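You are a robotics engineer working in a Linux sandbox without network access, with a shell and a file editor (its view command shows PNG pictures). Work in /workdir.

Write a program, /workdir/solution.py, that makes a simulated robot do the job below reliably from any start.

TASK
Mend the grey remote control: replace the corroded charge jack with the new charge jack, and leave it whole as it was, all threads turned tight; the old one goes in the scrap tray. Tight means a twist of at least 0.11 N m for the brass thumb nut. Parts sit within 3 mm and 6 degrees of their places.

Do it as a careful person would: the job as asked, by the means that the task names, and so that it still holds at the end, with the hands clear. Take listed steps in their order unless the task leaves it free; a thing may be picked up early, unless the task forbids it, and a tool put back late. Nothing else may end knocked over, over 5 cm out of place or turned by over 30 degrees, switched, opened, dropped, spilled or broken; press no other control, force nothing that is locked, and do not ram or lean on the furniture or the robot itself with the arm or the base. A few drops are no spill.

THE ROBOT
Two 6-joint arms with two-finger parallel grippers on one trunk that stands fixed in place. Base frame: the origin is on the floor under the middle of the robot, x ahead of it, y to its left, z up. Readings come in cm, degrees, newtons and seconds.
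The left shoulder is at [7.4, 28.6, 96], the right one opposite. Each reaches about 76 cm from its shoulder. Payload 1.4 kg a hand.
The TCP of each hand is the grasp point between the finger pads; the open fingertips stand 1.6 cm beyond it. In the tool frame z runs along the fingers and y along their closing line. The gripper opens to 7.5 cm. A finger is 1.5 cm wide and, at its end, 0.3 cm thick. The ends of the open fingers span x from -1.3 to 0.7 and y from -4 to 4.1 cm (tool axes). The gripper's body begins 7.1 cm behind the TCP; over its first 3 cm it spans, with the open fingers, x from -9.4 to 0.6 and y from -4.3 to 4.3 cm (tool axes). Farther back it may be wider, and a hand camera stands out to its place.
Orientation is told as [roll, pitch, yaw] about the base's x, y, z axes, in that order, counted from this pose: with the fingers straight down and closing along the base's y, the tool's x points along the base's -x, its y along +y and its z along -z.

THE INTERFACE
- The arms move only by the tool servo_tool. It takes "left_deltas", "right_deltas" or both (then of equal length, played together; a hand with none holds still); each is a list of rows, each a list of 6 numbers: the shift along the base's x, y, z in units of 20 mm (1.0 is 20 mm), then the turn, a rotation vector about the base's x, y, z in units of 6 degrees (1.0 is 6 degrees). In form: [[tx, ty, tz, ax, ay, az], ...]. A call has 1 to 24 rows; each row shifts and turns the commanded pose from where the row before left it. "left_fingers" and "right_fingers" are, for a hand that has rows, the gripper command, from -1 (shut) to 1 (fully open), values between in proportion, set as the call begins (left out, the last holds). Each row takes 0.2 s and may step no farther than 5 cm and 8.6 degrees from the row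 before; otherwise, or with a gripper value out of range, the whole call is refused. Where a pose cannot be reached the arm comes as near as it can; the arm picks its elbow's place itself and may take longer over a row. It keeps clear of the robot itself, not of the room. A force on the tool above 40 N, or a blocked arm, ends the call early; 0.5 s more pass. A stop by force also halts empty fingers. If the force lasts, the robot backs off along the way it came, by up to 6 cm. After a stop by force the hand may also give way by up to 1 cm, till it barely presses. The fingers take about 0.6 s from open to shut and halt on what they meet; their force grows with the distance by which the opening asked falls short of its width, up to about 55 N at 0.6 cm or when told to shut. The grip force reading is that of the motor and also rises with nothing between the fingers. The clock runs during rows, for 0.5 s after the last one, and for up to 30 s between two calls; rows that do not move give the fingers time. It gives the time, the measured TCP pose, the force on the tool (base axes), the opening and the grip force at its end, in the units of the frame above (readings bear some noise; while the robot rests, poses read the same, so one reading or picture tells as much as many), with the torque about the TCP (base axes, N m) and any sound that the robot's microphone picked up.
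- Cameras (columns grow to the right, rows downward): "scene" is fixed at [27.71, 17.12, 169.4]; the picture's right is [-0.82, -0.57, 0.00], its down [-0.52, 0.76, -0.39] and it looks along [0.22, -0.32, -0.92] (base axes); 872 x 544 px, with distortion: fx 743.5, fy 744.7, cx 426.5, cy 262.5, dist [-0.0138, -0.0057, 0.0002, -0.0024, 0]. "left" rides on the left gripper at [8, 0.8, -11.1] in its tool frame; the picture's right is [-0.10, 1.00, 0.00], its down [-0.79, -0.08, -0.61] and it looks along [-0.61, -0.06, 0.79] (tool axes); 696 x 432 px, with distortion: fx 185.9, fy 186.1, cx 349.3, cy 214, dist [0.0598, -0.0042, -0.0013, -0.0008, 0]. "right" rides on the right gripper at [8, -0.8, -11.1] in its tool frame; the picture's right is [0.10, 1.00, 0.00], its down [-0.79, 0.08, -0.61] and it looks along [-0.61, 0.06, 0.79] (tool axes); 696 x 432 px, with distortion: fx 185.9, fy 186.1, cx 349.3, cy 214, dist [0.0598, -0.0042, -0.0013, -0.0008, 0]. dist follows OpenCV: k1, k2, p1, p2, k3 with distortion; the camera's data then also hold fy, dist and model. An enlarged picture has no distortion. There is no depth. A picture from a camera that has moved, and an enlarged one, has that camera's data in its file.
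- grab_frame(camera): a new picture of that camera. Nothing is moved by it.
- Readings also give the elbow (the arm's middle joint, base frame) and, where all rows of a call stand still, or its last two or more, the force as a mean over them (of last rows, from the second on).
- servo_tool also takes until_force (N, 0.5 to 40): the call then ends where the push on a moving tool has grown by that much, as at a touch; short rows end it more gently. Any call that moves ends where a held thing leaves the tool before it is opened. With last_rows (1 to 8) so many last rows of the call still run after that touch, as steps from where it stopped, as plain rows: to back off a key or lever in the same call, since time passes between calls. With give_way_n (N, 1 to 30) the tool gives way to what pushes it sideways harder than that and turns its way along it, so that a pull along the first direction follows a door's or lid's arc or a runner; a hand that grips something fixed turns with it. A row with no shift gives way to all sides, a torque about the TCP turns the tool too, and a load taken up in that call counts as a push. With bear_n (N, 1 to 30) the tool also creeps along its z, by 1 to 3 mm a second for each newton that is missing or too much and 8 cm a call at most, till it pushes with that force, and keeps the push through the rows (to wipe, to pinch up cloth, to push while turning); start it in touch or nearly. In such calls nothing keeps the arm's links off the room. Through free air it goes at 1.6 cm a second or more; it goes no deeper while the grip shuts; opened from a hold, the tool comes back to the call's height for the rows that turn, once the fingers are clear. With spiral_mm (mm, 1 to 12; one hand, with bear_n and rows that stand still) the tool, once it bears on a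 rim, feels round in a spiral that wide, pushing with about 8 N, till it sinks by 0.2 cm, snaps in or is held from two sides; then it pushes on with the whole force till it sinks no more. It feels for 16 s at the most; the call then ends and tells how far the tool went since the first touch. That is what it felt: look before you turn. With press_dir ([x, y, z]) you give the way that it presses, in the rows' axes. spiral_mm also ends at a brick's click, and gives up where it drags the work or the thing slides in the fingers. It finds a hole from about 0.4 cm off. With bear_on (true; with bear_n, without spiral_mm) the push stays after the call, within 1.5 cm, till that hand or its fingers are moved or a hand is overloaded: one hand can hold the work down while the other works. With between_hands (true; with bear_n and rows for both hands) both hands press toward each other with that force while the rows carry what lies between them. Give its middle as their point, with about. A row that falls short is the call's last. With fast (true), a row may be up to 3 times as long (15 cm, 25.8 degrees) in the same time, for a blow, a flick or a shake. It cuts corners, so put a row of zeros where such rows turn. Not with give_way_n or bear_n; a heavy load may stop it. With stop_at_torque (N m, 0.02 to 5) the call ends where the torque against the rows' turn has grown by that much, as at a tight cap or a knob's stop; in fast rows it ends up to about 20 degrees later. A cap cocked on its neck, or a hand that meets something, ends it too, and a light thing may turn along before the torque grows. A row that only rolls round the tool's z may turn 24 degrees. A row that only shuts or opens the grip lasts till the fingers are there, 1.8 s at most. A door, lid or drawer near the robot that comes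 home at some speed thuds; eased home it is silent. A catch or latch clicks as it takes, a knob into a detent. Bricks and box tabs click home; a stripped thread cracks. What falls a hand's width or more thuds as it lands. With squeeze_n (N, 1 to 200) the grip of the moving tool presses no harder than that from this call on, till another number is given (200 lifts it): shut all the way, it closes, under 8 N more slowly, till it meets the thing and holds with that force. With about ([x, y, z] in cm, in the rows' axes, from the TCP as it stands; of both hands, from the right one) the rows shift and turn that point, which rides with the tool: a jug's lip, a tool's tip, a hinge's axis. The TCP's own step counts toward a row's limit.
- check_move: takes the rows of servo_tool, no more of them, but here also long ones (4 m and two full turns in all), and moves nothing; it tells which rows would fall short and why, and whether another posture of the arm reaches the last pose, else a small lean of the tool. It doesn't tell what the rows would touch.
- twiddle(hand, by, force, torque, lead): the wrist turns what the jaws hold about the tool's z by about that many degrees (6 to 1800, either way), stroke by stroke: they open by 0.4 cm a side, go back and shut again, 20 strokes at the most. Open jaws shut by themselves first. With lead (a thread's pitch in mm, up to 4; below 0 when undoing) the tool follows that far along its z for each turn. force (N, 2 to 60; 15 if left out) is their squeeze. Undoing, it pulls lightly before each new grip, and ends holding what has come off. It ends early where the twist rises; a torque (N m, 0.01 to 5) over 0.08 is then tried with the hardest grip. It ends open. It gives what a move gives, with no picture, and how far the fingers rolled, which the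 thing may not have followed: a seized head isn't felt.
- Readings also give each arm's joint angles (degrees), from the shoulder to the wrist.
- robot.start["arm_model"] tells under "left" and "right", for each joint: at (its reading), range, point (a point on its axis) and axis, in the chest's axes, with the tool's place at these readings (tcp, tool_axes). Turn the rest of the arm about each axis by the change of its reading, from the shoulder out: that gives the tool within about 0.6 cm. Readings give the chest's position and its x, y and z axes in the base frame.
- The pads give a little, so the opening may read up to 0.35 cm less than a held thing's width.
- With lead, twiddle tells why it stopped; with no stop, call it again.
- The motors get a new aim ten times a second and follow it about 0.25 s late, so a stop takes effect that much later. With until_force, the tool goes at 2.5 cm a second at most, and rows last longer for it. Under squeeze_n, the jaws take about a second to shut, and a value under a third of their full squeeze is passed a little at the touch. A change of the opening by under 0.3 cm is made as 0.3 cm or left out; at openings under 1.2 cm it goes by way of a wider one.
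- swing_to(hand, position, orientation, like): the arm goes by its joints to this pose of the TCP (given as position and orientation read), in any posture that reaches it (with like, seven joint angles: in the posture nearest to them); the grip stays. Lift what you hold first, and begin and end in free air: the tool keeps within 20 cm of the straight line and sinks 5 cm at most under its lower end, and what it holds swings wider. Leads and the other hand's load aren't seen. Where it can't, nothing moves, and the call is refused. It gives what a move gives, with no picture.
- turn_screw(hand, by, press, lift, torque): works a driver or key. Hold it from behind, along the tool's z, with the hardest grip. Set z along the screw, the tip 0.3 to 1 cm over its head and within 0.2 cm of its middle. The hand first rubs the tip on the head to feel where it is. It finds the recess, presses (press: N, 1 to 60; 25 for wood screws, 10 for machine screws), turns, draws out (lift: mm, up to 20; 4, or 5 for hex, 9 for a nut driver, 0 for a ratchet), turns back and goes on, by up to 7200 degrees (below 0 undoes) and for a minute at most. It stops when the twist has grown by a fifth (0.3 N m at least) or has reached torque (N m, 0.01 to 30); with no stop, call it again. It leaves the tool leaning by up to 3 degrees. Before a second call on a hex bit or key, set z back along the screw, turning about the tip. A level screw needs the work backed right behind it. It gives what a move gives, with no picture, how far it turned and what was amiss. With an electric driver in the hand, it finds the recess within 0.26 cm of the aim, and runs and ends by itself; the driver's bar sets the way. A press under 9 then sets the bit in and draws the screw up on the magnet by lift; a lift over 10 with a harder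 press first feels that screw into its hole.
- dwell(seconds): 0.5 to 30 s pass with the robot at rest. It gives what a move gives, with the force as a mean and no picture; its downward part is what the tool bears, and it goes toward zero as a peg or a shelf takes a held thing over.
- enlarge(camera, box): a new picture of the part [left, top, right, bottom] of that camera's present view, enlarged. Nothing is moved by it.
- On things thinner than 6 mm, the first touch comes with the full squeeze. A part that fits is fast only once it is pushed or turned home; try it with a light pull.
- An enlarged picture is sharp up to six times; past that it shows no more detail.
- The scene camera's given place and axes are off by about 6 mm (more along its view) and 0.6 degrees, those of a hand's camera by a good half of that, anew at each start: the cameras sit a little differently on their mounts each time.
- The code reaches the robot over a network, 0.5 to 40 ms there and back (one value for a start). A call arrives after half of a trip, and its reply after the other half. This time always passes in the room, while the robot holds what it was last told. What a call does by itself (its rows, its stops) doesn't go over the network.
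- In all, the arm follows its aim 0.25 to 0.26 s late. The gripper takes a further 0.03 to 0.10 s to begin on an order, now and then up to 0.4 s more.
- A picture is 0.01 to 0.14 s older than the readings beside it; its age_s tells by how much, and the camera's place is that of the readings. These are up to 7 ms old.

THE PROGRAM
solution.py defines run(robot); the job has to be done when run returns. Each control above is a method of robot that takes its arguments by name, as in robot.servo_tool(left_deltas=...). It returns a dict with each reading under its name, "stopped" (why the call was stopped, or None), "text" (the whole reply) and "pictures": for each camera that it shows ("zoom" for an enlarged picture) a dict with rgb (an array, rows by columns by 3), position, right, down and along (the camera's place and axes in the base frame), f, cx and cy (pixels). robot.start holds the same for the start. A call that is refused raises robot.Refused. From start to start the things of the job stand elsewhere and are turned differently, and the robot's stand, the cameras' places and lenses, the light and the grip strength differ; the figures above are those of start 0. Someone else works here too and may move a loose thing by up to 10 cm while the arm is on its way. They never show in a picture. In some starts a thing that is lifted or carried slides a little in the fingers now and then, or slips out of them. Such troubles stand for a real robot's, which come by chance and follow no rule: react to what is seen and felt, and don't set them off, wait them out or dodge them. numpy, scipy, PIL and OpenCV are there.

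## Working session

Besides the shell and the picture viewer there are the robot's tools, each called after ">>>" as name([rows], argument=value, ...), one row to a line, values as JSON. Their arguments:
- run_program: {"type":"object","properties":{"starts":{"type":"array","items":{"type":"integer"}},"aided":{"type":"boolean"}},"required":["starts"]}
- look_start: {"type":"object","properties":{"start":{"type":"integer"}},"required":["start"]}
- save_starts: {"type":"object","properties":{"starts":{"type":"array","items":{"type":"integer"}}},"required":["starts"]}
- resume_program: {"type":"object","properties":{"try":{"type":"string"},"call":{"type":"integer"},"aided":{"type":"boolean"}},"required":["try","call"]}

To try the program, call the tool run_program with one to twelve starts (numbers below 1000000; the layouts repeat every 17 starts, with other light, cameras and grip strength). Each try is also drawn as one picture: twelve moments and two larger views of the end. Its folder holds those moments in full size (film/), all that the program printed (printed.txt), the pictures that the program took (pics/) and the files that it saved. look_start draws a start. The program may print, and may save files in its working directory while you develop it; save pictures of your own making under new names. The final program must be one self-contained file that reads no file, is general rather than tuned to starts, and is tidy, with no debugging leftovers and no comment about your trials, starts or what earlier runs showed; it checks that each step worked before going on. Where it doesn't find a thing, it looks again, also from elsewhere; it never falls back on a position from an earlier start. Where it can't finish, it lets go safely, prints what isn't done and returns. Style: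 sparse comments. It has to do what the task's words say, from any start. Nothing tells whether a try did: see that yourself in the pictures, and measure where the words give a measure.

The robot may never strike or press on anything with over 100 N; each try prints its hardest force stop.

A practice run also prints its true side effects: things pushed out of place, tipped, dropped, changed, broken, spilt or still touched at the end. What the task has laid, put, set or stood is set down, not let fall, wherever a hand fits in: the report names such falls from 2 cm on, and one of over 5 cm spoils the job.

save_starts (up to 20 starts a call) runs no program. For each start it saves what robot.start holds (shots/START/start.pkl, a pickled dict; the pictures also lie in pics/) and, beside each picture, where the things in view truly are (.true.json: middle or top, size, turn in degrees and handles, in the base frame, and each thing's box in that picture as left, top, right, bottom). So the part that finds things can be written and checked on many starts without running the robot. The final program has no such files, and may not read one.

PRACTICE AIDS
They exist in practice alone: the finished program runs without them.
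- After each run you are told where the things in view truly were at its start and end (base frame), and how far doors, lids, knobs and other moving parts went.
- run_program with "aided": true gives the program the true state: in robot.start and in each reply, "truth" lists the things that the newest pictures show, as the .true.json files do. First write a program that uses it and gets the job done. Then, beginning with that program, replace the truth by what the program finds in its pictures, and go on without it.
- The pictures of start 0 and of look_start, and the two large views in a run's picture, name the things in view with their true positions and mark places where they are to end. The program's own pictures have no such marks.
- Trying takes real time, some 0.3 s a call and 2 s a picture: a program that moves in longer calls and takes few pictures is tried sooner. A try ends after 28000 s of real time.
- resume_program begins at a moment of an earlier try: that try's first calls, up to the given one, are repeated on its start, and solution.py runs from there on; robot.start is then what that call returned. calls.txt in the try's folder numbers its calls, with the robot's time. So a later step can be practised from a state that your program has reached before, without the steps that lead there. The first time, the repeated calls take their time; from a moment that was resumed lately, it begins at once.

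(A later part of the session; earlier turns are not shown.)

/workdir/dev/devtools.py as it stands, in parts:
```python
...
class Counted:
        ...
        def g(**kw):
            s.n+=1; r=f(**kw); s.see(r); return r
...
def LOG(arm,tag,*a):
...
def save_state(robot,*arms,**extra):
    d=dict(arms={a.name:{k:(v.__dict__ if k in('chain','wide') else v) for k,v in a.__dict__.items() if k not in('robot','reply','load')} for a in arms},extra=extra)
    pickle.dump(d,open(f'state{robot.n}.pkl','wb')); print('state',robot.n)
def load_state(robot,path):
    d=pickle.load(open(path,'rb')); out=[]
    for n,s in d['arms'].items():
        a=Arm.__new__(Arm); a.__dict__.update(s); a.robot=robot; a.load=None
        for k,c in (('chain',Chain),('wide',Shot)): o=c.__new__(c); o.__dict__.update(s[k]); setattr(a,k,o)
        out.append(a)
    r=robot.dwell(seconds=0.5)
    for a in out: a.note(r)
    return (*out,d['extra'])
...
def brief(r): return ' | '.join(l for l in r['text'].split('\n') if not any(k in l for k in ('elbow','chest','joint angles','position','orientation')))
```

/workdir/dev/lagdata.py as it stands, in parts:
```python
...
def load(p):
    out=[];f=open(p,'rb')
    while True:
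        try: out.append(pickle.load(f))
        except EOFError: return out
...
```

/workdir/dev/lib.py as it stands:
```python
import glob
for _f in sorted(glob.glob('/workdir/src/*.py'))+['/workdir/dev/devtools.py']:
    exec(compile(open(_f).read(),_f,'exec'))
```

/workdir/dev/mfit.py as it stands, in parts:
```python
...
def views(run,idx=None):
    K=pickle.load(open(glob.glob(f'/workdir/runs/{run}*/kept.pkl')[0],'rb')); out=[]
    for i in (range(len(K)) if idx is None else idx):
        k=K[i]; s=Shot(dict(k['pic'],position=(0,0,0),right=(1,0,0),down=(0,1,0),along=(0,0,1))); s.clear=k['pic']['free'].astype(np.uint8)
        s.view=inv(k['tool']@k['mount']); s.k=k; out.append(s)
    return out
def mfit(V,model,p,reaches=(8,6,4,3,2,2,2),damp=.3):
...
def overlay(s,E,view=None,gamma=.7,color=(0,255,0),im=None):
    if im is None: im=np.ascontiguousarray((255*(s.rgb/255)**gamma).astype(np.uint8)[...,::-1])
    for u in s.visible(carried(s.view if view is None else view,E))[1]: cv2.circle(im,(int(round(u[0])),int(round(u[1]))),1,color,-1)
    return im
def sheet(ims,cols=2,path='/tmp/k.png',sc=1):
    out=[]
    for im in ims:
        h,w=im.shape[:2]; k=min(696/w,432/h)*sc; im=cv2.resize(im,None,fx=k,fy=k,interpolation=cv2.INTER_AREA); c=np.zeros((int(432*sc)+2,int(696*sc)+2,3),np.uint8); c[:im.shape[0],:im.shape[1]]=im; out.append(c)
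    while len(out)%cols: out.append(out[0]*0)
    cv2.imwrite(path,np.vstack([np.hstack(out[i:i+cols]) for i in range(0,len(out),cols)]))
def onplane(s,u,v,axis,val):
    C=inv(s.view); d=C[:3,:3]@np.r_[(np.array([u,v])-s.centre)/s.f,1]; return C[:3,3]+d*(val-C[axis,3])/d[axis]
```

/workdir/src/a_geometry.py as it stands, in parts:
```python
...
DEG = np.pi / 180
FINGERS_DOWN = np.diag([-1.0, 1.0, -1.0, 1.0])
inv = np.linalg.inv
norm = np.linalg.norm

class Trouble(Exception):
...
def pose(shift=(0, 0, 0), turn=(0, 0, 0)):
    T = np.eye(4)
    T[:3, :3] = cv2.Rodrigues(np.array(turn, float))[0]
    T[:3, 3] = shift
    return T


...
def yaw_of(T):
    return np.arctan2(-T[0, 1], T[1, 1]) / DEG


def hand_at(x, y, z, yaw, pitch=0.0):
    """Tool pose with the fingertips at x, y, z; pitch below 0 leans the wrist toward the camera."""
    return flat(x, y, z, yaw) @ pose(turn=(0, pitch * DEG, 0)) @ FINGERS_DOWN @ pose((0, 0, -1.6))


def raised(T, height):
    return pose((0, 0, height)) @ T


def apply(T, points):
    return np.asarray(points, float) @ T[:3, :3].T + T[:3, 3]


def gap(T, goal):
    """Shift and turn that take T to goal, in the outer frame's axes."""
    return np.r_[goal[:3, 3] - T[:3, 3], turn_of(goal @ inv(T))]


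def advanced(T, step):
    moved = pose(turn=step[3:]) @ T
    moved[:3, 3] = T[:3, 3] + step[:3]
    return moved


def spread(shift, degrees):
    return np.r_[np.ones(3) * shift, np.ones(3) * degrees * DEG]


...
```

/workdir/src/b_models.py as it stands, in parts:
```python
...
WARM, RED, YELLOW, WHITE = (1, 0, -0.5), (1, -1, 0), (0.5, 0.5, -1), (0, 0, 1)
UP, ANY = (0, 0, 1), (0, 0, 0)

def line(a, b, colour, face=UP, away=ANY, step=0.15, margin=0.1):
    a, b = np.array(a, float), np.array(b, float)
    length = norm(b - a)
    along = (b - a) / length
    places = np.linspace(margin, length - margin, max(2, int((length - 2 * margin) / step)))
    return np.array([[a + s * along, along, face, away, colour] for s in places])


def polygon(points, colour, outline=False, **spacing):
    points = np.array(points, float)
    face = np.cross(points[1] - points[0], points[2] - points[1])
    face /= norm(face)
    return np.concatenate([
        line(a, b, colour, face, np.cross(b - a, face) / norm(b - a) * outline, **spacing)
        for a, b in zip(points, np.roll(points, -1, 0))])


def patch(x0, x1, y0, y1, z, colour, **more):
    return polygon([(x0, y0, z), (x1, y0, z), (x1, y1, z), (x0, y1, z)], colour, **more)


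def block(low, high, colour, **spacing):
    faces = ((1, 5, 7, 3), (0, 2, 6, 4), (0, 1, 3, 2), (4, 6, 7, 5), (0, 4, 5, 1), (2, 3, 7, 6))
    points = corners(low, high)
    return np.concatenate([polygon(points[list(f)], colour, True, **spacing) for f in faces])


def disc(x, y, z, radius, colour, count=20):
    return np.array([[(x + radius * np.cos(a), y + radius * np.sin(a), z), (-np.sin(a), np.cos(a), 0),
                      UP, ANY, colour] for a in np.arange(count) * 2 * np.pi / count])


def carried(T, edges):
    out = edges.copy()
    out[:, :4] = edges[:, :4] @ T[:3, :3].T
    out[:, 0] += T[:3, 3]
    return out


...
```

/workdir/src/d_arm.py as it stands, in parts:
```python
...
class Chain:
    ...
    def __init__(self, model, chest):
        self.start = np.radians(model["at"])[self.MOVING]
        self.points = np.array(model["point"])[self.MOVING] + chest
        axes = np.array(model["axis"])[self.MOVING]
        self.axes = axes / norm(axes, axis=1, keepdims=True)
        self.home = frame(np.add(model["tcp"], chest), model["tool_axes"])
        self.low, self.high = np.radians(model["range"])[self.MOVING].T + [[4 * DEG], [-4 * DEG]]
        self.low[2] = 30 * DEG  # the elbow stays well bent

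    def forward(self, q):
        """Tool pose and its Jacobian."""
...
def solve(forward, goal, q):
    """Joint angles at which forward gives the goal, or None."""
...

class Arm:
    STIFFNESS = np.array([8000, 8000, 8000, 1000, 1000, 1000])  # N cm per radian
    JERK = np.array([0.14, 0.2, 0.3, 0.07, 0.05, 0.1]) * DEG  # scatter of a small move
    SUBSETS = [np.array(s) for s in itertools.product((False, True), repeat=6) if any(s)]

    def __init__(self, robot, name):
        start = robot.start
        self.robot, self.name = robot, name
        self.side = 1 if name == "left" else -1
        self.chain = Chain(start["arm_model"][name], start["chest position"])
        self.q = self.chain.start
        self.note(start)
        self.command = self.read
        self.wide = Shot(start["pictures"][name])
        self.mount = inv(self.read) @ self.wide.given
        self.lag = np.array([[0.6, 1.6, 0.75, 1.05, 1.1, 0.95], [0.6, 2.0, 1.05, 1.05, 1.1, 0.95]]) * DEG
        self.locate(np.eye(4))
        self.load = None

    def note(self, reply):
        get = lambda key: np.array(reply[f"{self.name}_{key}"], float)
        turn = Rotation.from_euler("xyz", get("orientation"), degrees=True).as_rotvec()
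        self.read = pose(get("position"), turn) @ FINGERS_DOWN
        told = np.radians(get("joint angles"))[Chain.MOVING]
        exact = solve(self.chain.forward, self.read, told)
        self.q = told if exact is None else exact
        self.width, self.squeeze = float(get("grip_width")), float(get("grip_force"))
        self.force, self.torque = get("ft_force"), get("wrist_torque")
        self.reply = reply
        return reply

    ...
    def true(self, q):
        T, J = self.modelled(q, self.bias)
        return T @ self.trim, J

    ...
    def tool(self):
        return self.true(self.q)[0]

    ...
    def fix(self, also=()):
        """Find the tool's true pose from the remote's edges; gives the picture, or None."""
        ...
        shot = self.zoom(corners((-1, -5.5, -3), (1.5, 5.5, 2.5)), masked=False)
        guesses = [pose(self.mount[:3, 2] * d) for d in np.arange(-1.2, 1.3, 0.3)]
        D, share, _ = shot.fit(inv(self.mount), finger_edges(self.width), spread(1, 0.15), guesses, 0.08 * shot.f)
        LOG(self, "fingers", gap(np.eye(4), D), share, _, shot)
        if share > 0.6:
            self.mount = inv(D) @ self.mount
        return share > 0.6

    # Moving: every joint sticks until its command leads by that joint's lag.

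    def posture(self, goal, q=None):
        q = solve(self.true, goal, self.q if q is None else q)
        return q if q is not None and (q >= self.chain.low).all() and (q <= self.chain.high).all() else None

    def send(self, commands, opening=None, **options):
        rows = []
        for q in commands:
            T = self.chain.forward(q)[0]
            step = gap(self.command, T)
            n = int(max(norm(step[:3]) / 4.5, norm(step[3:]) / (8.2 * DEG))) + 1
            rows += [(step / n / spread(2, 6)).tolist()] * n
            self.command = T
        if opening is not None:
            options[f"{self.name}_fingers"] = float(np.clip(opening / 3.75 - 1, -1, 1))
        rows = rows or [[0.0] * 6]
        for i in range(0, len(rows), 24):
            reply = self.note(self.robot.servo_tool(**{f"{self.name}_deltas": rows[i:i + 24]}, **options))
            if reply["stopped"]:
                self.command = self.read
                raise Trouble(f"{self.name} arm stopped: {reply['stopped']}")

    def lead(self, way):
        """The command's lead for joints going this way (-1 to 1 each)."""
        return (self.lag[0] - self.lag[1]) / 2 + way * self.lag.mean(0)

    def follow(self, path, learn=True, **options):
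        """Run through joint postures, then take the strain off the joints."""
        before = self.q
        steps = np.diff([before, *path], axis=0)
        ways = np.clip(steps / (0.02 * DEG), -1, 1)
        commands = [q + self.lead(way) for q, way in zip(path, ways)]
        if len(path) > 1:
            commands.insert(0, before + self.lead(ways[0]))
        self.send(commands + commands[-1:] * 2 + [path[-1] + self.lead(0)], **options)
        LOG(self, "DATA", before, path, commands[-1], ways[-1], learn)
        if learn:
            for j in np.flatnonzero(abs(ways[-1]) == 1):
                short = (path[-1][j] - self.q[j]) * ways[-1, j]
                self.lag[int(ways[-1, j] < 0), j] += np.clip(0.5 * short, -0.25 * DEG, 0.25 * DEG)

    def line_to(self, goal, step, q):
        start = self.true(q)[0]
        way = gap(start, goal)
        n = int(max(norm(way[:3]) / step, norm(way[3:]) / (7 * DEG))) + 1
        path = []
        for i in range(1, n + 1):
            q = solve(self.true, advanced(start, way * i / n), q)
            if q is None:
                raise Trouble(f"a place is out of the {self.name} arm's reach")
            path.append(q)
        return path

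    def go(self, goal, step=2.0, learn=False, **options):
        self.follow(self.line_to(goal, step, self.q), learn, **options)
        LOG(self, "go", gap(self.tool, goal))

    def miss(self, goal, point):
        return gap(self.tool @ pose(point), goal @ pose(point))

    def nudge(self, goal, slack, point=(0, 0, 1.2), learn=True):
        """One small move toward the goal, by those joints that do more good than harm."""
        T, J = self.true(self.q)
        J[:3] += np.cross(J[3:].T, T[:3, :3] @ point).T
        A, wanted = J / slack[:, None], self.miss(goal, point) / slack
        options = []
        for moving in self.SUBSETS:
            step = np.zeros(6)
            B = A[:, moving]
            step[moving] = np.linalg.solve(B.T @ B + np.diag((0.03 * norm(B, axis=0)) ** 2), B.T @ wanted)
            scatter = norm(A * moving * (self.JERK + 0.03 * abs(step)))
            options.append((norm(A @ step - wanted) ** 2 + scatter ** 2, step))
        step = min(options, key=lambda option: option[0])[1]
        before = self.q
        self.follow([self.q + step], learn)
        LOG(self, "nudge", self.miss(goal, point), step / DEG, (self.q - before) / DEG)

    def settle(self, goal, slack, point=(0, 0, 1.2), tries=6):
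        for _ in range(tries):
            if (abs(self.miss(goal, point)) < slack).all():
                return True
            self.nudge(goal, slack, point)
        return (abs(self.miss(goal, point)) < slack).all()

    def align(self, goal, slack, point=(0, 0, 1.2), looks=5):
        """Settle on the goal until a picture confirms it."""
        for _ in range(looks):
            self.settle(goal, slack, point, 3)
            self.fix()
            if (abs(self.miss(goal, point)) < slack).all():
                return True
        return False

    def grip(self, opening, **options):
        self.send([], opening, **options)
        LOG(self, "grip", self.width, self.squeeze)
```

View /tmp/k.png

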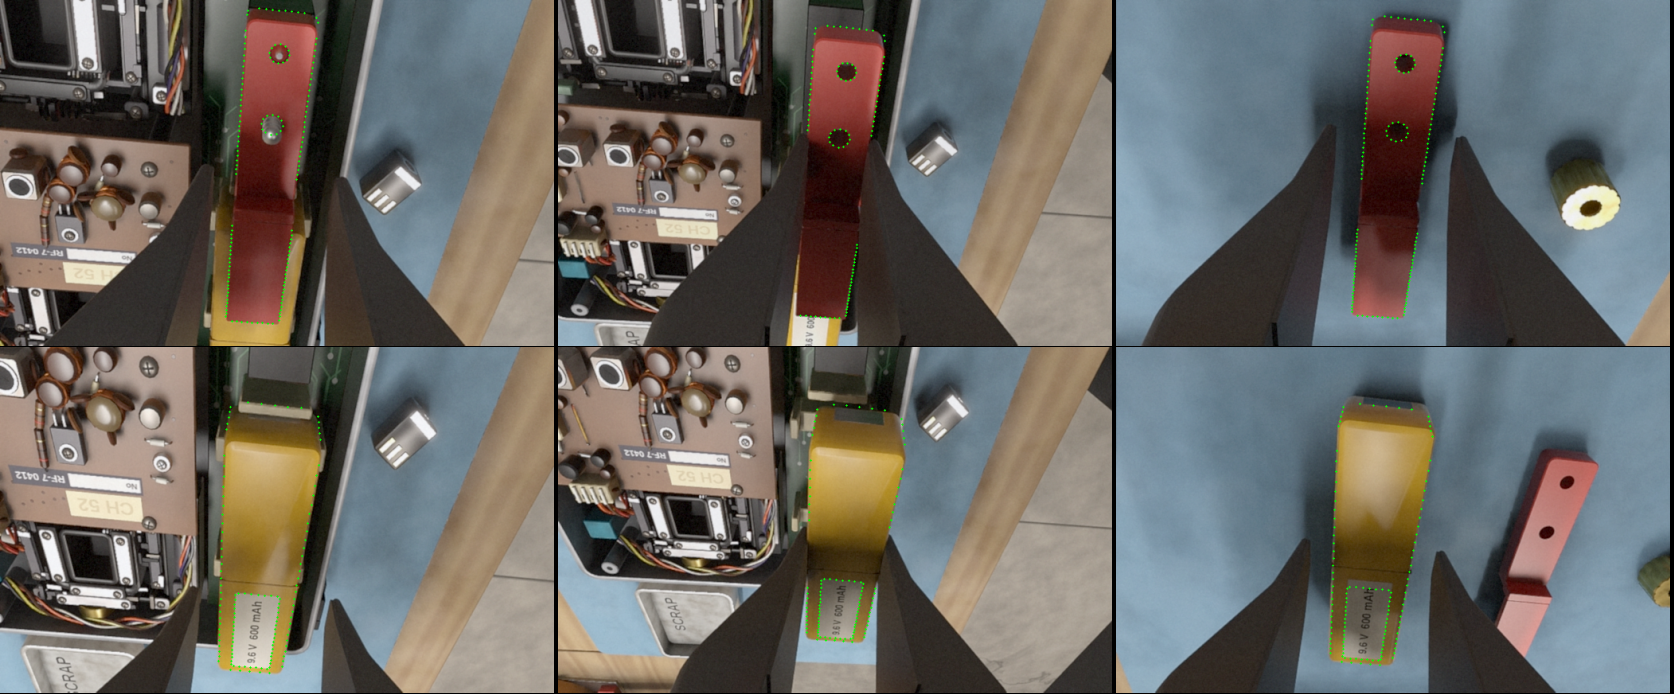

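```bash
cd /workdir && cat > /tmp/m2.py <<'E'
import sys; sys.path.insert(0,'/workdir/dev')
from mfit import *
def batt(w=1.33,l=4.9,h=2.7,b=.1,lx=.8,l0=.5,l1=4.5):
    return np.concatenate([block((-w,-l,b),(w,l,h),YELLOW,step=.3,margin=.5),patch(-lx,lx,l0,l1,2.81,WHITE,step=.2)])
V=views('016',[6,7,8])+views('017',[0,1])+views('014',[6])
S=pose((0,8.3,4.9)); V0=[s.view for s in V]; Ps=[]
for i,s in enumerate(V):
    P=S if i in(0,1,5) else s.k['tool']@inv(V[1].k['tool'])@S
    s.view=s.view@P; Ps.append(P)
p=mfit([V[i] for i in (0,1,2,3,5)],batt,dict(w=1.33,l=4.9,h=2.7,b=.1,lx=.8,l0=.5,l1=4.5))
ims=[]
for s,P in zip(V,Ps):
    D,sh,n=s.fit(s.view,batt(**p),spread(.5,1),radius=.05*s.f); print(gap(np.eye(4),D)/spread(1,1),sh,n); ims.append(overlay(s,batt(**p),s.view@D))
def drum(r,z0,z1,colour,n=32):
    a=(np.arange(n)+.5)*2*np.pi/n; ring=np.c_[r*np.cos(a),r*np.sin(a)]/np.cos(np.pi/n)
    lo,hi=np.c_[ring,np.full(n,z0)],np.c_[ring,np.full(n,z1)]
    faces=[hi,lo[::-1]]+[[lo[i-1],lo[i],hi[i],hi[i-1]] for i in range(n)]
    return np.concatenate([polygon(f,colour,True,margin=.04) for f in faces])
def nut(r=.87,h=1.38,b=.02,rb=.33):
    return np.concatenate([drum(r,b,h,(0,1,-1.2))])
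V=views('016',[0,4])+views('014',[0,4])
for s in V:
    c=onplane(s,*s.size/2,2,.7) if s.k['tag']=='nut' else onplane(s,590,245,2,.7)
    P=pose((c[0],c[1],-.2)); s.view=s.view@P
    D,sh,n=s.fit(s.view,nut(),spread(.5,.5),radius=.15*s.f); print(gap(np.eye(4),P@D)/spread(1,1),sh,n); s.view=s.view@D; ims.append(overlay(s,nut()))
mfit(V,nut,dict(r=.87,h=1.38,b=.02))
sheet([ims[i] for i in (0,4,6,7,8,9)],3,sc=.8)
E
python /tmp/m2.py
```

```text
{'w': 1.379, 'l': 4.946, 'h': 2.713, 'b': 0.048, 'lx': 0.807, 'l0': 0.52, 'l1': 4.544} 538 587
[ 0.005 -0.1    0.091 -0.262  0.008  0.04 ] 0.9230769230769231 120
[ 0.005  0.014 -0.005  0.117  0.216  0.132] 0.8807339449541285 96
[ 0.007  0.051 -0.034  0.117  0.088  0.053] 0.9074074074074074 98
[ 0.004  0.038 -0.02  -0.004  0.209  0.132] 0.926605504587156 101
[ 0.028  0.004 -0.225  1.097 -0.326 -0.124] 0.6076923076923076 79
[ 0.011 -0.008 -0.     0.004 -0.112  0.097] 0.8692307692307693 113
[ -4.379 -17.107  -0.2     0.014  -0.025  -0.01 ] 0.13636363636363635 24
[ -4.253 -17.17   -0.102  -0.021  -0.001  -0.012] 0.42391304347826086 78
[ -4.107 -10.109  -0.31   -0.052   0.033   0.018] 0.2391304347826087 44
[ -2.527 -13.047   0.438  -0.001   0.     -0.014] 0.0 0
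{'r': 0.876, 'h': 1.371, 'b': 0.035} 194 544
```

View /tmp/k.png

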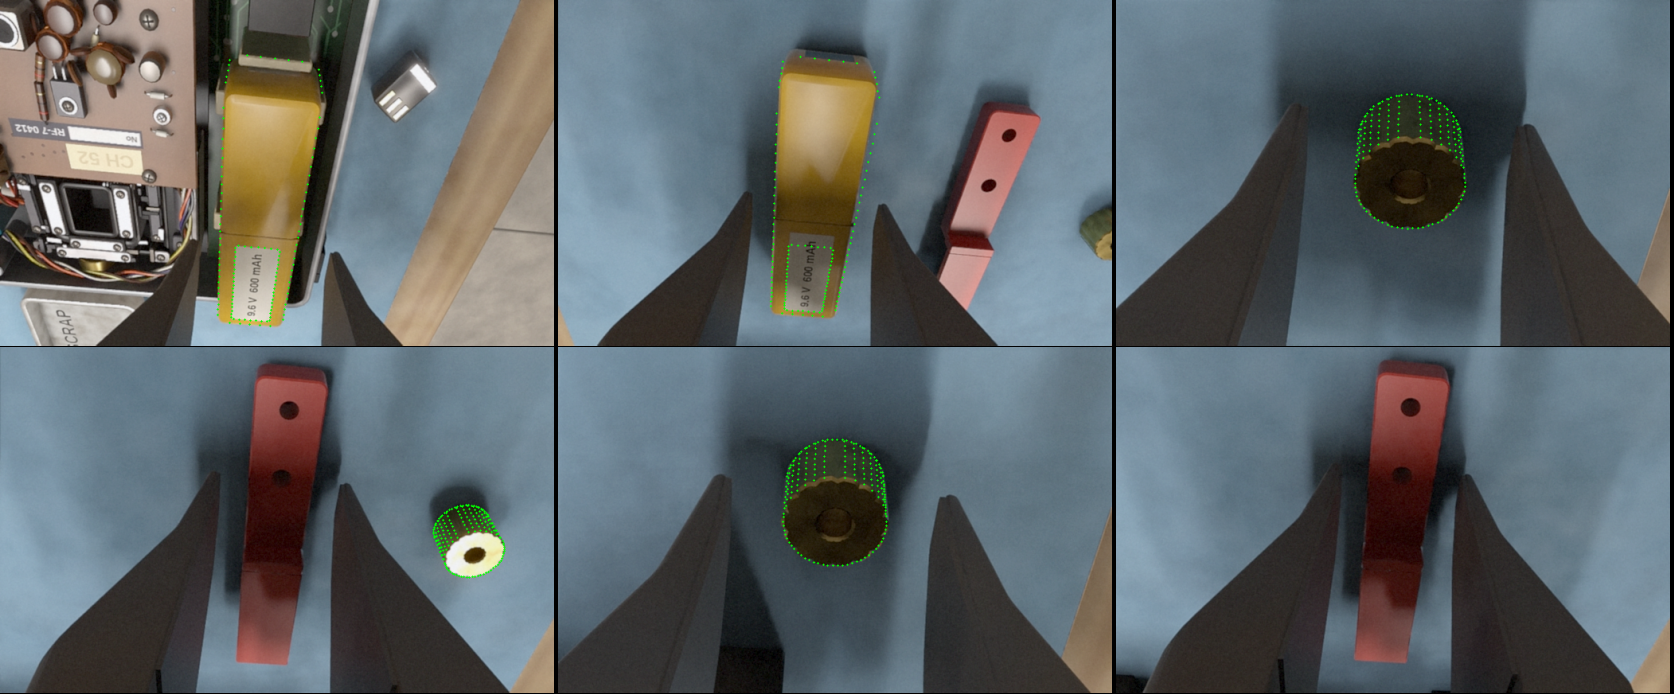

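```bash
cd /workdir && python - <<'E'
import sys,json; sys.path.insert(0,'dev')
from mfit import *
seen=set()
for s in range(17):
    T={}
    for c in ('scene','left','right'):
        for t in json.load(open(f'shots/{s}/pics/000_{c}.true.json'))['things']:
            if 'centre' in t: T[t['name']]=t
    n=np.array(T['brass thumb nut']['centre']) if 'brass thumb nut' in T else np.array(T['grey remote control']['centre'])-(6,4.2,0)
    j=T.get('new charge jack'); tr=T['scrap tray']
    print(s,n[:2],'J',j and ((j['centre']-n)[:2].round(1),j['yaw']),'T',(tr['centre']-n)[:2].round(1),tr['yaw'],[(k,t['centre'][:2],t.get('top_z') or t['foot_top_z'][1]) for k,t in T.items() if (t.get('top_z') or t['foot_top_z'][1])>86])
V=views('017',[2,4,8,10,12,16])
E=np.concatenate([block((x0,y0,0),(x0+3,y0+3,3.3),DARK) for x0 in(-3.7,10.85) for y0 in(-6.35,11.7)]+[block((-2.65,-5.3,.3),(12.81,13.65,6.06),DARK)])
sheet([overlay(s,E) for s in V],3,sc=.8)
E
```

```text
0 [ 46.9 -15.4] J (array([-3.8, 20.1]), 171.0) T [ 6.7 25.6] 58.0 []
1 [31.9 -5.4] J (array([ 1.1, 21.3]), 126.0) T [-8.7 21.2] -174.0 []
2 [36.9 -5.4] J (array([-5.6,  5.3]), 54.0) T [10.1 23.7] -90.0 []
3 [46.9 -5.4] J (array([-0.4, 18. ]), 34.0) T [ 5.1 25.6] -13.0 []
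4 [ 46.9 -15.4] J (array([-3.4, 17.7]), 14.0) T [ 4.9 25.6] 36.0 []
5 [ 46.9 -15.4] J (array([-5.7, 12. ]), -146.0) T [ 8.  25.4] -103.0 []
6 [ 31.9 -10.4] J (array([ 7. , 16.4]), -32.0) T [ 6.5 25.5] -80.0 [('repair leaflet', [70.0, -9.1], 100.5)]
7 [ 41.9 -20.4] J (array([ 2.2, 19.3]), 178.0) T [10.1 23.7] -90.0 []
8 [ 46.9 -15.4] J (array([ 3.6, 17.6]), 49.0) T [10.1 23.7] -90.0 []
9 [41.9 -0.4] J (array([-5. , 11.1]), -84.0) T [ 3.  26.9] 45.0 []
10 [ 41.9 -20.4] J (array([10.4, 16.3]), -1.0) T [10.1 23.7] -90.0 []
11 [ 41.9 -15.4] J (array([ 8.4, 16.6]), 93.0) T [10.1 23.7] -90.0 []
12 [ 41.9 -10.4] J (array([ 6.8, 16.7]), 10.0) T [-4.9 23.4] -29.0 []
13 [ 36.9 -15.4] J (array([ 1.9, 21.1]), 141.0) T [10.1 23.7] -90.0 []
14 [41.9 -0.4] J (array([-4.8, 21.6]), 23.0) T [10.1 23.7] -90.0 []
15 [ 36.9 -15.4] J (array([-5.8,  3.1]), 162.0) T [10.1 23.7] -90.0 []
16 [46.9 -5.4] J (array([-5.7, 16.2]), -104.0) T [10.1 23.7] -90.0 []
```

View /tmp/k.png

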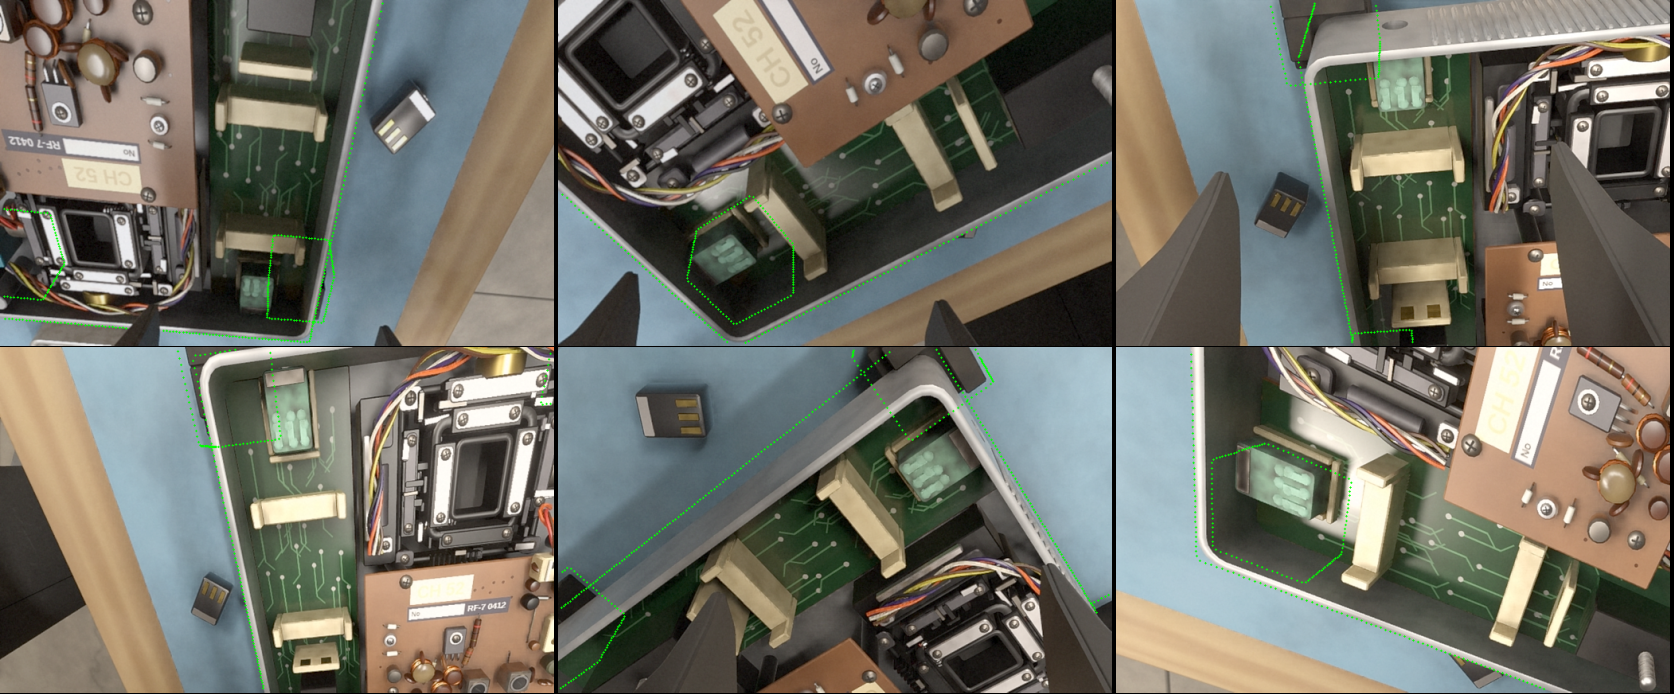

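```bash
cd /workdir && cp -r src src_old && python - <<'E'
import re
s=open('src/a_geometry.py').read()
s=s.replace('''FINGERS_DOWN = np.diag([-1.0, 1.0, -1.0, 1.0])
''','''FINGERS_DOWN = np.diag([-1.0, 1.0, -1.0, 1.0])
TIPS = np.array([0, 0, 1.6])
''')
s=s.replace("@ FINGERS_DOWN @ pose((0, 0, -1.6))","@ FINGERS_DOWN @ pose(-TIPS)")
s=s.replace('''def apply(T, points):''','''def turned(T, turn, about):
    return pose(about, turn) @ pose(-np.asarray(about)) @ T


def apply(T, points):''')
open('src/a_geometry.py','w').write(s)

s=open('src/b_models.py').read()
a=s.index('def polygon'); b=s.index('def disc')
s=s[:a]+'''def patch(x0, x1, y0, y1, z, colour, **spacing):
    ring = [(x0, y0, z), (x1, y0, z), (x1, y1, z), (x0, y1, z)]
    return np.concatenate([line(ring[i - 1], ring[i], colour, **spacing) for i in range(4)])


def prism(ring, z0, z1, colour, **spacing):
    """The outline of an upright convex body."""
    low, high = (np.c_[ring, np.full(len(ring), z)] for z in (z0, z1))
    sides = np.cross(np.roll(low, -1, 0) - low, UP)
    sides /= norm(sides, axis=1, keepdims=True)
    runs = []
    for i in range(len(ring)):
        for a, b, left, right in ((high[i - 1], high[i], UP, sides[i - 1]),
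                                  (low[i - 1], low[i], sides[i - 1], DOWN),
                                  (low[i], high[i], sides[i - 1], sides[i])):
            runs += [line(a, b, colour, left, right, **spacing), line(b, a, colour, right, left, **spacing)]
    return np.concatenate(runs)


def block(low, high, colour, **spacing):
    (x0, y0, z0), (x1, y1, z1) = low, high
    return prism([(x0, y0), (x1, y0), (x1, y1), (x0, y1)], z0, z1, colour, **spacing)


def circle(radius, count):
    angles = np.arange(count) * 2 * np.pi / count
    return radius * np.c_[np.cos(angles), np.sin(angles)]


'''+s[b:]
a=s.index('def disc'); b=s.index('def carried')
s=s[:a]+'''def disc(x, y, z, radius, colour, count=12):
    return np.array([[(x + radius * c, y + radius * s, z), (-s, c, 0), UP, ANY, colour]
                     for c, s in circle(1, count)])


'''+s[b:]
s=s.replace("UP, ANY = (0, 0, 1), (0, 0, 0)","UP, DOWN, ANY = (0, 0, 1), (0, 0, -1), (0, 0, 0)")
open('src/b_models.py','w').write(s)

s=open('src/d_arm.py').read()
a=s.index('    # Moving: every joint')
s=s[:a]+'''    # Moving: every joint sticks until its command leads by that joint's lag.

    def posture(self, goal, q=None):
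        q = solve(self.true, goal, self.chain.neutral if q is None else q)
        return q if q is not None and (q >= self.chain.low).all() and (q <= self.chain.high).all() else None

    def leant(self, T, degrees):
        """The pose with the wrist leant toward the shoulder."""
        tips = apply(T, TIPS)
        axis = np.cross(UP, apply(self.to_work, self.chain.points[0]) - tips)
        return turned(T, axis / norm(axis) * degrees * DEG, tips)

    def above(self, T, height):
        """A posture with the fingertips over those of T, at this height or more."""
        T = raised(T, max(0, height - apply(T, TIPS)[2]))
        for degrees in range(0, 50, 6):
            q = self.posture(self.leant(T, degrees))
            if q is not None:
                return q
        raise Trouble(f"a place is out of the {self.name} arm's reach")

    def send(self, commands, opening=None, **options):
        rows = []
        longest = np.array([4.5, 8.2 * DEG]) * (3 if options.get("fast") else 1)
        for q in commands:
            T = self.chain.forward(q)[0]
            step = gap(self.command, T)
            n = int((norm(step.reshape(2, 3), axis=1) / longest).max()) + 1
            rows += [(step / n / spread(2, 6)).tolist()] * n
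            self.command = T
        if opening is not None:
            options[f"{self.name}_fingers"] = float(np.clip(opening / 3.75 - 1, -1, 1))
        rows = rows or [[0.0] * 6]
        for i in range(0, len(rows), 24):
            reply = self.note(self.robot.servo_tool(**{f"{self.name}_deltas": rows[i:i + 24]}, **options))
            why = reply["stopped"] or next((key for key in reply if "out of reach" in key), None)
            if why:
                LOG(self, "STOP", reply["text"])
                self.halt()
                raise Trouble(f"the {self.name} arm stopped: {why}")

    def halt(self):
        """After a call that ended early, give the arm a known command again."""
        self.aim, self.command = None, self.chain.forward(self.q + self.lead(0))[0]
        angles = Rotation.from_matrix((self.command @ FINGERS_DOWN)[:3, :3]).as_euler("xyz", degrees=True)
        try:
            self.note(self.robot.swing_to(hand=self.name, position=self.command[:3, 3].tolist(),
                                          orientation=angles.tolist(),
                                          like=np.insert(self.q / DEG, 2, 0).tolist()))
        except self.robot.Refused:
            self.command = self.read

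    def lead(self, way):
        """The command's lead for joints going this way (-1 to 1 each)."""
        return (self.lag[0] - self.lag[1]) / 2 + way * self.lag.mean(0)

    def strain(self, q, force=(0, 0, 0), twist=0.0, point=TIPS):
        """The further lead that bears the load and exerts a force (N) and a twist (N m)."""
        T, J = self.true(q)
        force = np.add(force, (0, 0, self.load.weight if self.load else 0))
        torque = np.cross(T[:3, :3] @ point, force) + (0, 0, 100 * twist)
        return J.T @ np.r_[force, torque] / self.STIFFNESS

    def follow(self, path, learn=False, force=(0, 0, 0), **options):
        """Run through joint postures, then take the strain off the joints."""
        aim, way, commands = self.q, np.zeros(6), []
        for q in path:
            going = (abs(q - aim) > self.JERK / 2) | ((q - aim) * way > 0)
            way = np.where(going, np.sign(q - aim), way)
            lead = self.lead(way) + self.strain(q, force)
            if len(path) > 1 and not commands:
                commands.append(aim + lead)
            aim = np.where(going, q, aim)
            commands.append(aim + lead)
        before, self.aim = self.q, None
        self.send(commands + commands[-1:] * 2 + [aim + self.lead(0) + self.strain(aim)], **options)
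        LOG(self, "DATA", before, path, commands[-1], way, learn)
        if learn:
            for j in np.flatnonzero(way):
                short = (aim[j] - self.q[j]) * way[j]
                self.lag[int(way[j] < 0), j] += np.clip(0.5 * short, -0.25 * DEG, 0.25 * DEG)

    def line_to(self, goal, step, q):
        """Postures along a straight line, slowing toward its end."""
        start = self.true(q)[0]
        way = gap(start, goal)
        n = int(max(norm(way[:3]) / step, norm(way[3:]) / (7 * DEG))) + 1
        path = []
        for share in eased(n):
            q = solve(self.true, advanced(start, way * share), q)
            if q is None:
                raise Trouble(f"a place is out of the {self.name} arm's reach")
            path.append(q)
        return path

    def go(self, goal, step=1.5, **options):
        self.follow(self.line_to(goal, step, self.q), **options)
        LOG(self, "go", gap(self.tool, goal))

    def travel(self, goal, height=SAFE_HEIGHT, **options):
        """Rise, cross over by the joints, and come down to the goal."""
        up, over = self.above(self.tool, height), self.above(goal, height)
        n = int(abs((over - up) / (np.array([4, 4, 5, 7, 7, 7]) * DEG)).max()) + 1
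        path = self.line_to(self.true(up)[0], 1.5, self.q)
        for share in eased(n):
            q = up + (over - up) * share
            T = self.true(q)[0]
            path.append(q if apply(T, TIPS)[2] > height - 0.3 else self.above(T, height))
        if apply(goal, TIPS)[2] < height:
            path += self.line_to(self.true(self.above(goal, 0))[0], 1.5, over)
        self.follow(path, True, **options)
        LOG(self, "travel", gap(self.tool, goal))

    def drive(self, stages, point=TIPS):
        """Move in contact. A stage is a goal, the force to exert there and a number of rows."""
        if self.aim is None:
            self.aim, self.way, self.push = self.q, np.zeros(6), self.strain(self.q)
        commands = []
        for goal, force, rows in stages:
            q = self.line_to(goal, 5, self.aim)[-1]
            step, push = q - self.aim, self.strain(q, force, point=point)
            self.way = np.where(abs(step) > 0.15 * DEG, np.sign(step), self.way * (0, 1, 1, 0, 0, 0))
            commands += list(np.linspace(self.aim + self.push, q + push, rows + 1)[1:] + self.lead(self.way))
            self.aim, self.push = q, push
        self.send(commands + commands[-1:])
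        LOG(self, "drive", gap(goal, self.tool), force, self.force, self.width, self.heard)

    def relax(self):
        self.aim = None
        self.send([self.q + self.lead(0) + self.strain(self.q)])

    def miss(self, goal, point):
        return gap(self.tool @ pose(point), goal @ pose(point))

    def nudge(self, goal, slack, point):
        """One small move toward the goal, by those joints that do more good than harm."""
        T, J = self.true(self.q)
        J[:3] += np.cross(J[3:].T, T[:3, :3] @ point).T
        A, wanted = J / slack[:, None], self.miss(goal, point) / slack
        options = []
        for moving in self.SUBSETS:
            step = np.zeros(6)
            B = A[:, moving]
            step[moving] = np.linalg.solve(B.T @ B + np.diag((0.03 * norm(B, axis=0)) ** 2), B.T @ wanted)
            scatter = norm(A * moving * (self.JERK + 0.03 * abs(step)))
            options.append((norm(A @ step - wanted) ** 2 + scatter ** 2, step))
        step = min(options, key=lambda option: option[0])[1]
        before = self.q  # LOG
        self.follow([self.q + step], True)
        LOG(self, "nudge", self.miss(goal, point), step / DEG, (self.q - before) / DEG)

    def settle(self, goal, slack, point=TIPS, tries=6):
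        for _ in range(tries):
            if (abs(self.miss(goal, point)) < slack).all():
                return True
            self.nudge(goal, slack, point)
        return (abs(self.miss(goal, point)) < slack).all()

    def align(self, goal, slack, point=TIPS, looks=5):
        """Settle on the goal until a picture confirms it."""
        for _ in range(looks):
            self.fix()
            if (abs(self.miss(goal, point)) < slack).all():
                return True
            self.settle(goal, 0.8 * slack, point, 3)
        return False

    def grip(self, opening, **options):
        self.send([], opening, **options)
        LOG(self, "grip", self.width, self.squeeze)


'''
s=s.replace('''        self.low[2] = 30 * DEG  # the elbow stays well bent
''','''        self.low[2] = 30 * DEG  # the elbow stays well bent
        self.neutral = np.array([25, 35, 80, 60, 90, 0]) * DEG
''')
s=s.replace('''class Arm:
''','''def eased(n):
    return np.r_[np.arange(1, n), n - 0.4, n - 0.1, n] / n


SAFE_HEIGHT = 11.5


class Arm:
''')
s=s.replace("        self.reply = reply\n","        self.heard = str(reply.get(\"heard\") or \"\")\n        self.reply = reply  # LOG\n")
s=s.replace("        self.load = None\n","        self.load = self.held = None\n        self.aim = self.way = self.push = None\n")
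open('src/d_arm.py','w').write(s)
s=open('dev/devtools.py').read()
s=s.replace("        out.append(a)\n","        a.aim=None; a.chain.neutral=np.array([25,35,80,60,90,0])*DEG; out.append(a)\n")
open('dev/devtools.py','w').write(s)
E
cat > solution.py <<'E'
import sys; sys.path.insert(0,'/workdir/dev')
from lib import *
def T(robot,n='brass thumb nut'):
    t=robot.truth[n]; return np.array(t['centre'])-(36.9,-5.4,75.9),t['yaw'],t['tilt']
def G(y,z): return hand_at(0,0,z+.46,y,-11)
def arc(R,a,b,z0,z1,rate,bump=0,g=G,**o):
    q=R.q; path=[]
    for s in eased(int(abs(b-a)/rate)+1):
        q=R.posture(g(a+(b-a)*s,z0+(z1-z0)*s+bump*np.sin(np.pi*s)),q); path.append(q)
    R.follow(path,fast=True,**o)
def run(robot):
    robot=Counted(robot,188)
    L,R,X=load_state(robot,'/workdir/runs/013_start2/state188.pkl')
    R.fix(); print(T(robot),R.tool[:3,3])
    q0=R.q; R.halt(); print('halt',(R.q-q0)/DEG,brief(R.reply)); R.fix()
    off=apply(R.tool,TIPS)[2]-T(robot)[0][2]; print(off)
    g0=lambda y,z:hand_at(0,0,z+off,y)
    sl=spread(np.array([.08,.08,.15]),1.5)
    R.go(g0(150,8.6),.4,learn=True); R.align(g0(150,8.6),sl); print('hover',T(robot))
    R.go(g0(150,7.6),.2); R.fix(); print('down',T(robot),R.tool[:3,3])
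    ys=[y for y in range(-120,200,5) if R.posture(G(y,8.3)) is not None]; lo,hi=ys[0]+10,ys[-1]-10; print(lo,hi)
    z=7.8
    arc(R,150,-30,z,z,10,g=g0,force=(0,0,-2)); R.fix(); print('first',T(robot),R.heard)
    for i in range(13):
        R.grip(3.0); a=lo if i else -30
        arc(R,a,hi,z,z,18,.5,learn=True); R.fix(); LOG(R,'back',R.miss(G(hi,z),TIPS)); t0=T(robot)
        R.settle(G(hi,z),spread(np.array([.1,.1,.15]),1.5))
        if T(robot)[0][2]<7.45: save_state(robot,L,R)
        R.grip(0,squeeze_n=10)
        z=max(7.3,z-.08*(hi-lo)/360)
        arc(R,hi,lo,z,z,12); R.fix(); LOG(R,'end',R.miss(G(lo,z),TIPS))
        print(i,robot.n,t0,T(robot),R.torque,R.width,R.heard)
    save_state(robot,L,R)
E
```

```text
(no output)
```

>>> resume_program(try="013_start2", call=188, aided=true)

```text
start 2: the program ran to its end; ended at 511 s after 106 calls; force stops 0; side effects: mend nut is still touched; picture: runs/025_start2/film.png
truly, at the start (base frame, cm): yellow battery pack middle [36.9, 3.0, 81.5], turned -90.0 degrees; red pack clamp middle [36.9, -3.3, 82.4], turned -90.0 degrees; new charge jack middle [31.3, -0.1, 75.9], turned 54.0 degrees; brass thumb nut middle [36.9, -5.4, 83.2], turned -90.0 degrees; scrap tray top [47.0, 18.3, 75.6], turned -90.0 degrees; grey remote control middle [42.9, -1.2, 79.4], turned -90.0 degrees; scrap tray middle [47.0, 18.3, 76.1], turned -90.0 degrees; repair board middle [42.5, -3.2, 76.2], turned -90.0 degrees; orange t-shirt middle [60.8, -47.6, 77.7], its own corners (two of the hem, then the upper outer ends) [[62.8, -53.1, 74.3], [59.1, -47.7, 74.1], [62.5, -38.3, 74.1], [65.7, -45.5, 74.1]], the middle of its top edge [62.5, -43.7, 79.3], 17% lying open; blue lead middle [57.6, -64.5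, 74.3]
truly, at the end (base frame, cm): yellow battery pack middle [36.8, 2.8, 81.5], turned -90.0 degrees; red pack clamp middle [36.8, -3.5, 82.4], turned -90.0 degrees; new charge jack middle [31.3, -0.1, 75.9], turned 54.0 degrees; brass thumb nut middle [36.8, -5.6, 83.2], turned -49.0 degrees; scrap tray top [47.0, 18.3, 75.6], turned -90.0 degrees; grey remote control middle [42.8, -1.4, 79.4], turned -90.0 degrees; repair board middle [42.5, -3.2, 76.2], turned -90.0 degrees; scrap tray middle [47.0, 18.3, 76.1], turned -90.0 degrees; repair leaflet middle [75.2, -3.9, 87.3], turned -106.0 degrees; red tape gun middle [62.3, 35.9, 76.9], turned 2.0 degrees; brown carton right bottom flap middle [50.2, 54.5, 74.4], turned to -0.0 degrees (shut 90.0, open 0.0); brown carton back bottom flap middle [49.8, 57.5, 75.1], turned to 0.0 degrees (shut 90.0, open 0.0)
truly, parts that move: brown carton right bottom flap turns from 90 (shut) to 0 (open) degrees: -0 at the start, -0 to -0 on the way, -0 at the end; brown carton back bottom flap turns from 90 (shut) to 0 (open) degrees: 0 at the start, 0 to 0 on the way, 0 at the end
(array([-0.2, -0.3,  9.7]), -53.0, 1) [-0.15 -0.32 11.56]
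halt [-0.03  0.05 -0.08  0.16 -0.07 -0.04] clock: 317.2 | left_ft_force: [0.1, -0.1, -0.2] | left_wrist_torque: [0.02, 0.0, 0.01] | left_grip_width: 7.51 | left_grip_force: 0.1 | right_ft_force: [-0.1, 0.0, -0.5] | right_wrist_torque: [0.0, -0.01, 0.02] | right_grip_width: 1.63 | right_grip_force: 27.9
0.25743272956138696
hover (array([-0.1,  0. ,  8.6]), -53.0, 0)
down (array([0. , 0. , 7.8]), -53.0, 0) [ 0.05 -0.04  9.6 ]
-65 140
first (array([0. , 0. , 7.7]), 127.0, 0) 
0 208 (array([0. , 0. , 7.7]), 127.0, 0) (array([0. , 0. , 7.7]), -78.0, 0) [-0.02 -0.01  0.  ] 1.7 
1 215 (array([0. , 0. , 7.7]), -77.0, 0) (array([0. , 0. , 7.6]), 80.0, 0) [-0.01  0.01  0.  ] 1.7 
2 222 (array([0. , 0. , 7.6]), 80.0, 0) (array([0. , 0. , 7.6]), -126.0, 0) [-0.01 -0.05  0.08] 1.66 
3 229 (array([0. , 0. , 7.6]), -124.0, 0) (array([0. , 0. , 7.6]), 33.0, 0) [0.03 0.02 0.02] 1.7 
4 235 (array([0. , 0. , 7.6]), 33.0, 0) (array([0. , 0. , 7.5]), -175.0, 0) [-0.07  0.05  0.06] 1.63 
5 242 (array([0. , 0. , 7.5]), -175.0, 0) (array([0. , 0. , 7.5]), -19.0, 0) [-0.04  0.03  0.06] 1.7 
6 250 (array([0. , 0. , 7.5]), -19.0, 0) (array([0. , 0. , 7.4]), 137.0, 0) [-0.02 -0.02  0.01] 1.63 
state 254
7 257 (array([0. , 0. , 7.4]), 137.0, 0) (array([0. , 0. , 7.4]), -67.0, 0) [-0.05  0.04 -0.01] 1.7 
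state 263
8 266 (array([0. , 0. , 7.4]), -67.0, 0) (array([0. , 0. , 7.3]), 91.0, 0) [-0.02  0.06  0.01] 1.63 
state 269
9 272 (array([0. , 0. , 7.3]), 89.0, 0) (array([0. , 0. , 7.3]), -47.0, 0) [ 0.07  0.01 -0.04] 1.66 
state 275
10 278 (array([-0.1, -0.1,  7.3]), -47.0, 0) (array([-0.1, -0.2,  7.3]), -49.0, 0) [0.05 0.04 0.  ] 1.66 
state 284
11 287 (array([-0.1, -0.2,  7.3]), -49.0, 0) (array([-0.1, -0.2,  7.3]), -49.0, 0) [ 0.06 -0.04 -0.02] 1.7 
state 291
12 294 (array([-0.1, -0.2,  7.3]), -49.0, 0) (array([-0.1, -0.2,  7.3]), -49.0, 0) [ 0.01 -0.06  0.  ] 1.66 
state 294
```

```bash
cd /workdir && grep -E "back|end" runs/025_start2/log.txt | cut -c1-70 | paste - - ; grep fix runs/025_start2/log.txt | tail -6; cat > solution.py <<'E'
import sys; sys.path.insert(0,'/workdir/dev')
from lib import *
def T(robot,n='brass thumb nut'):
    t=robot.truth[n]; return np.array(t['centre'])-(36.9,-5.4,75.9),t['yaw'],t['tilt']
def G(y,z): return hand_at(0,0,z+.46,y,-11)
def run(robot):
    robot=Counted(robot,291)
    L,R,X=load_state(robot,'/workdir/runs/025_start2/state291.pkl')
    R.fix(); print(T(robot))
    for sq in (10,15,22,30,45):
        R.grip(3); R.fix(); y=yaw_of(R.tool); R.settle(G(y,7.3),spread(np.array([.06,.06,.15]),1.5)); R.grip(0,squeeze_n=sq)
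        T0=R.tool; q=R.q; out=[]
        q1=R.posture(turned(T0,(0,0,-DEG),(0,0,0)),q); way=np.clip((q1-q)/(.1*DEG),-1,1)*(0,0,0,1,1,1)
        for d in (1,2,3,4,5,6,8,10,12,14,17,20):
            q=R.posture(turned(T0,(0,0,-d*DEG),(0,0,0)),q)
            R.send([q+R.lead(way)]*3)
            out.append('%.1f/%.2f/%.2f%s'%(yaw_of(T0)-yaw_of(R.tool),(q-R.q)[5]/DEG,R.torque[2],R.heard))
        R.fix(); print(sq,R.squeeze,T(robot),T(robot,'grey remote control'),(q-R.q)/DEG,*out)
        R.relax()
E
```

```text
204 r back [0.06 0.25 0.17 0.45 -0.25 0.34]	208 r end [0.04 -0.07 -0.02 -0.71 -0.36 -0.21]
211 r back [0.02 0.11 0.04 0.15 -0.25 0.27]	215 r end [-0.02 0.05 0.05 -0.38 -0.13 -0.11]
218 r back [-0.07 0.14 0.01 0.08 -0.24 0.43]	222 r end [-0.00 0.01 0.01 -0.18 -0.12 -0.39]
225 r back [-0.11 -0.02 0.02 0.02 0.07 -0.16]	229 r end [0.00 0.00 0.02 -0.37 -0.02 -0.48]
232 r back [-0.01 0.06 0.04 0.09 0.00 0.50]	235 r end [0.03 -0.07 0.04 -0.39 0.05 -0.43]
238 r back [-0.05 0.13 -0.03 0.11 0.07 0.29]	242 r end [-0.01 0.04 -0.01 -0.33 -0.04 -0.36]
245 r back [-0.08 0.11 0.05 0.18 0.08 0.44]	250 r end [-0.01 0.04 0.05 -0.51 -0.15 -0.36]
253 r back [-0.10 0.06 0.08 0.09 -0.11 0.25]	257 r end [0.00 0.00 0.07 -0.18 -0.21 -0.50]
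260 r back [0.10 0.05 0.01 0.17 -0.10 0.26]	266 r end [-0.02 0.05 -0.01 -0.03 -0.13 -0.34]
269 r back [-0.02 0.06 0.03 0.19 -0.13 0.40]	272 r end [-0.00 0.01 -0.03 -0.09 -0.20 -0.10]
275 r back [-0.07 -0.01 0.00 0.07 -0.03 0.14]	278 r end [0.02 -0.03 -0.08 -0.05 -0.48 -0.53]
281 r back [0.06 -0.16 0.03 0.22 0.01 0.10]	287 r end [-0.02 0.04 -0.04 0.46 -0.29 -0.40]
290 r back [-0.05 -0.11 0.00 0.24 0.03 0.17]	294 r end [-0.01 0.04 -0.03 0.41 -0.43 -0.47]
275 r fix [-0.06 0.11 0.02 0.03 0.09 -0.11] 0.79 263
278 r fix [-0.10 -0.14 0.05 -0.03 0.01 0.29] 0.79 287
281 r fix [0.14 0.23 -0.08 0.05 -0.07 -0.27] 0.78 254
287 r fix [-0.06 -0.18 0.04 -0.15 0.03 0.29] 0.80 290
290 r fix [0.03 0.17 -0.04 0.14 0.03 -0.25] 0.78 261
294 r fix [-0.05 -0.17 0.05 -0.10 -0.03 0.24] 0.80 291
```

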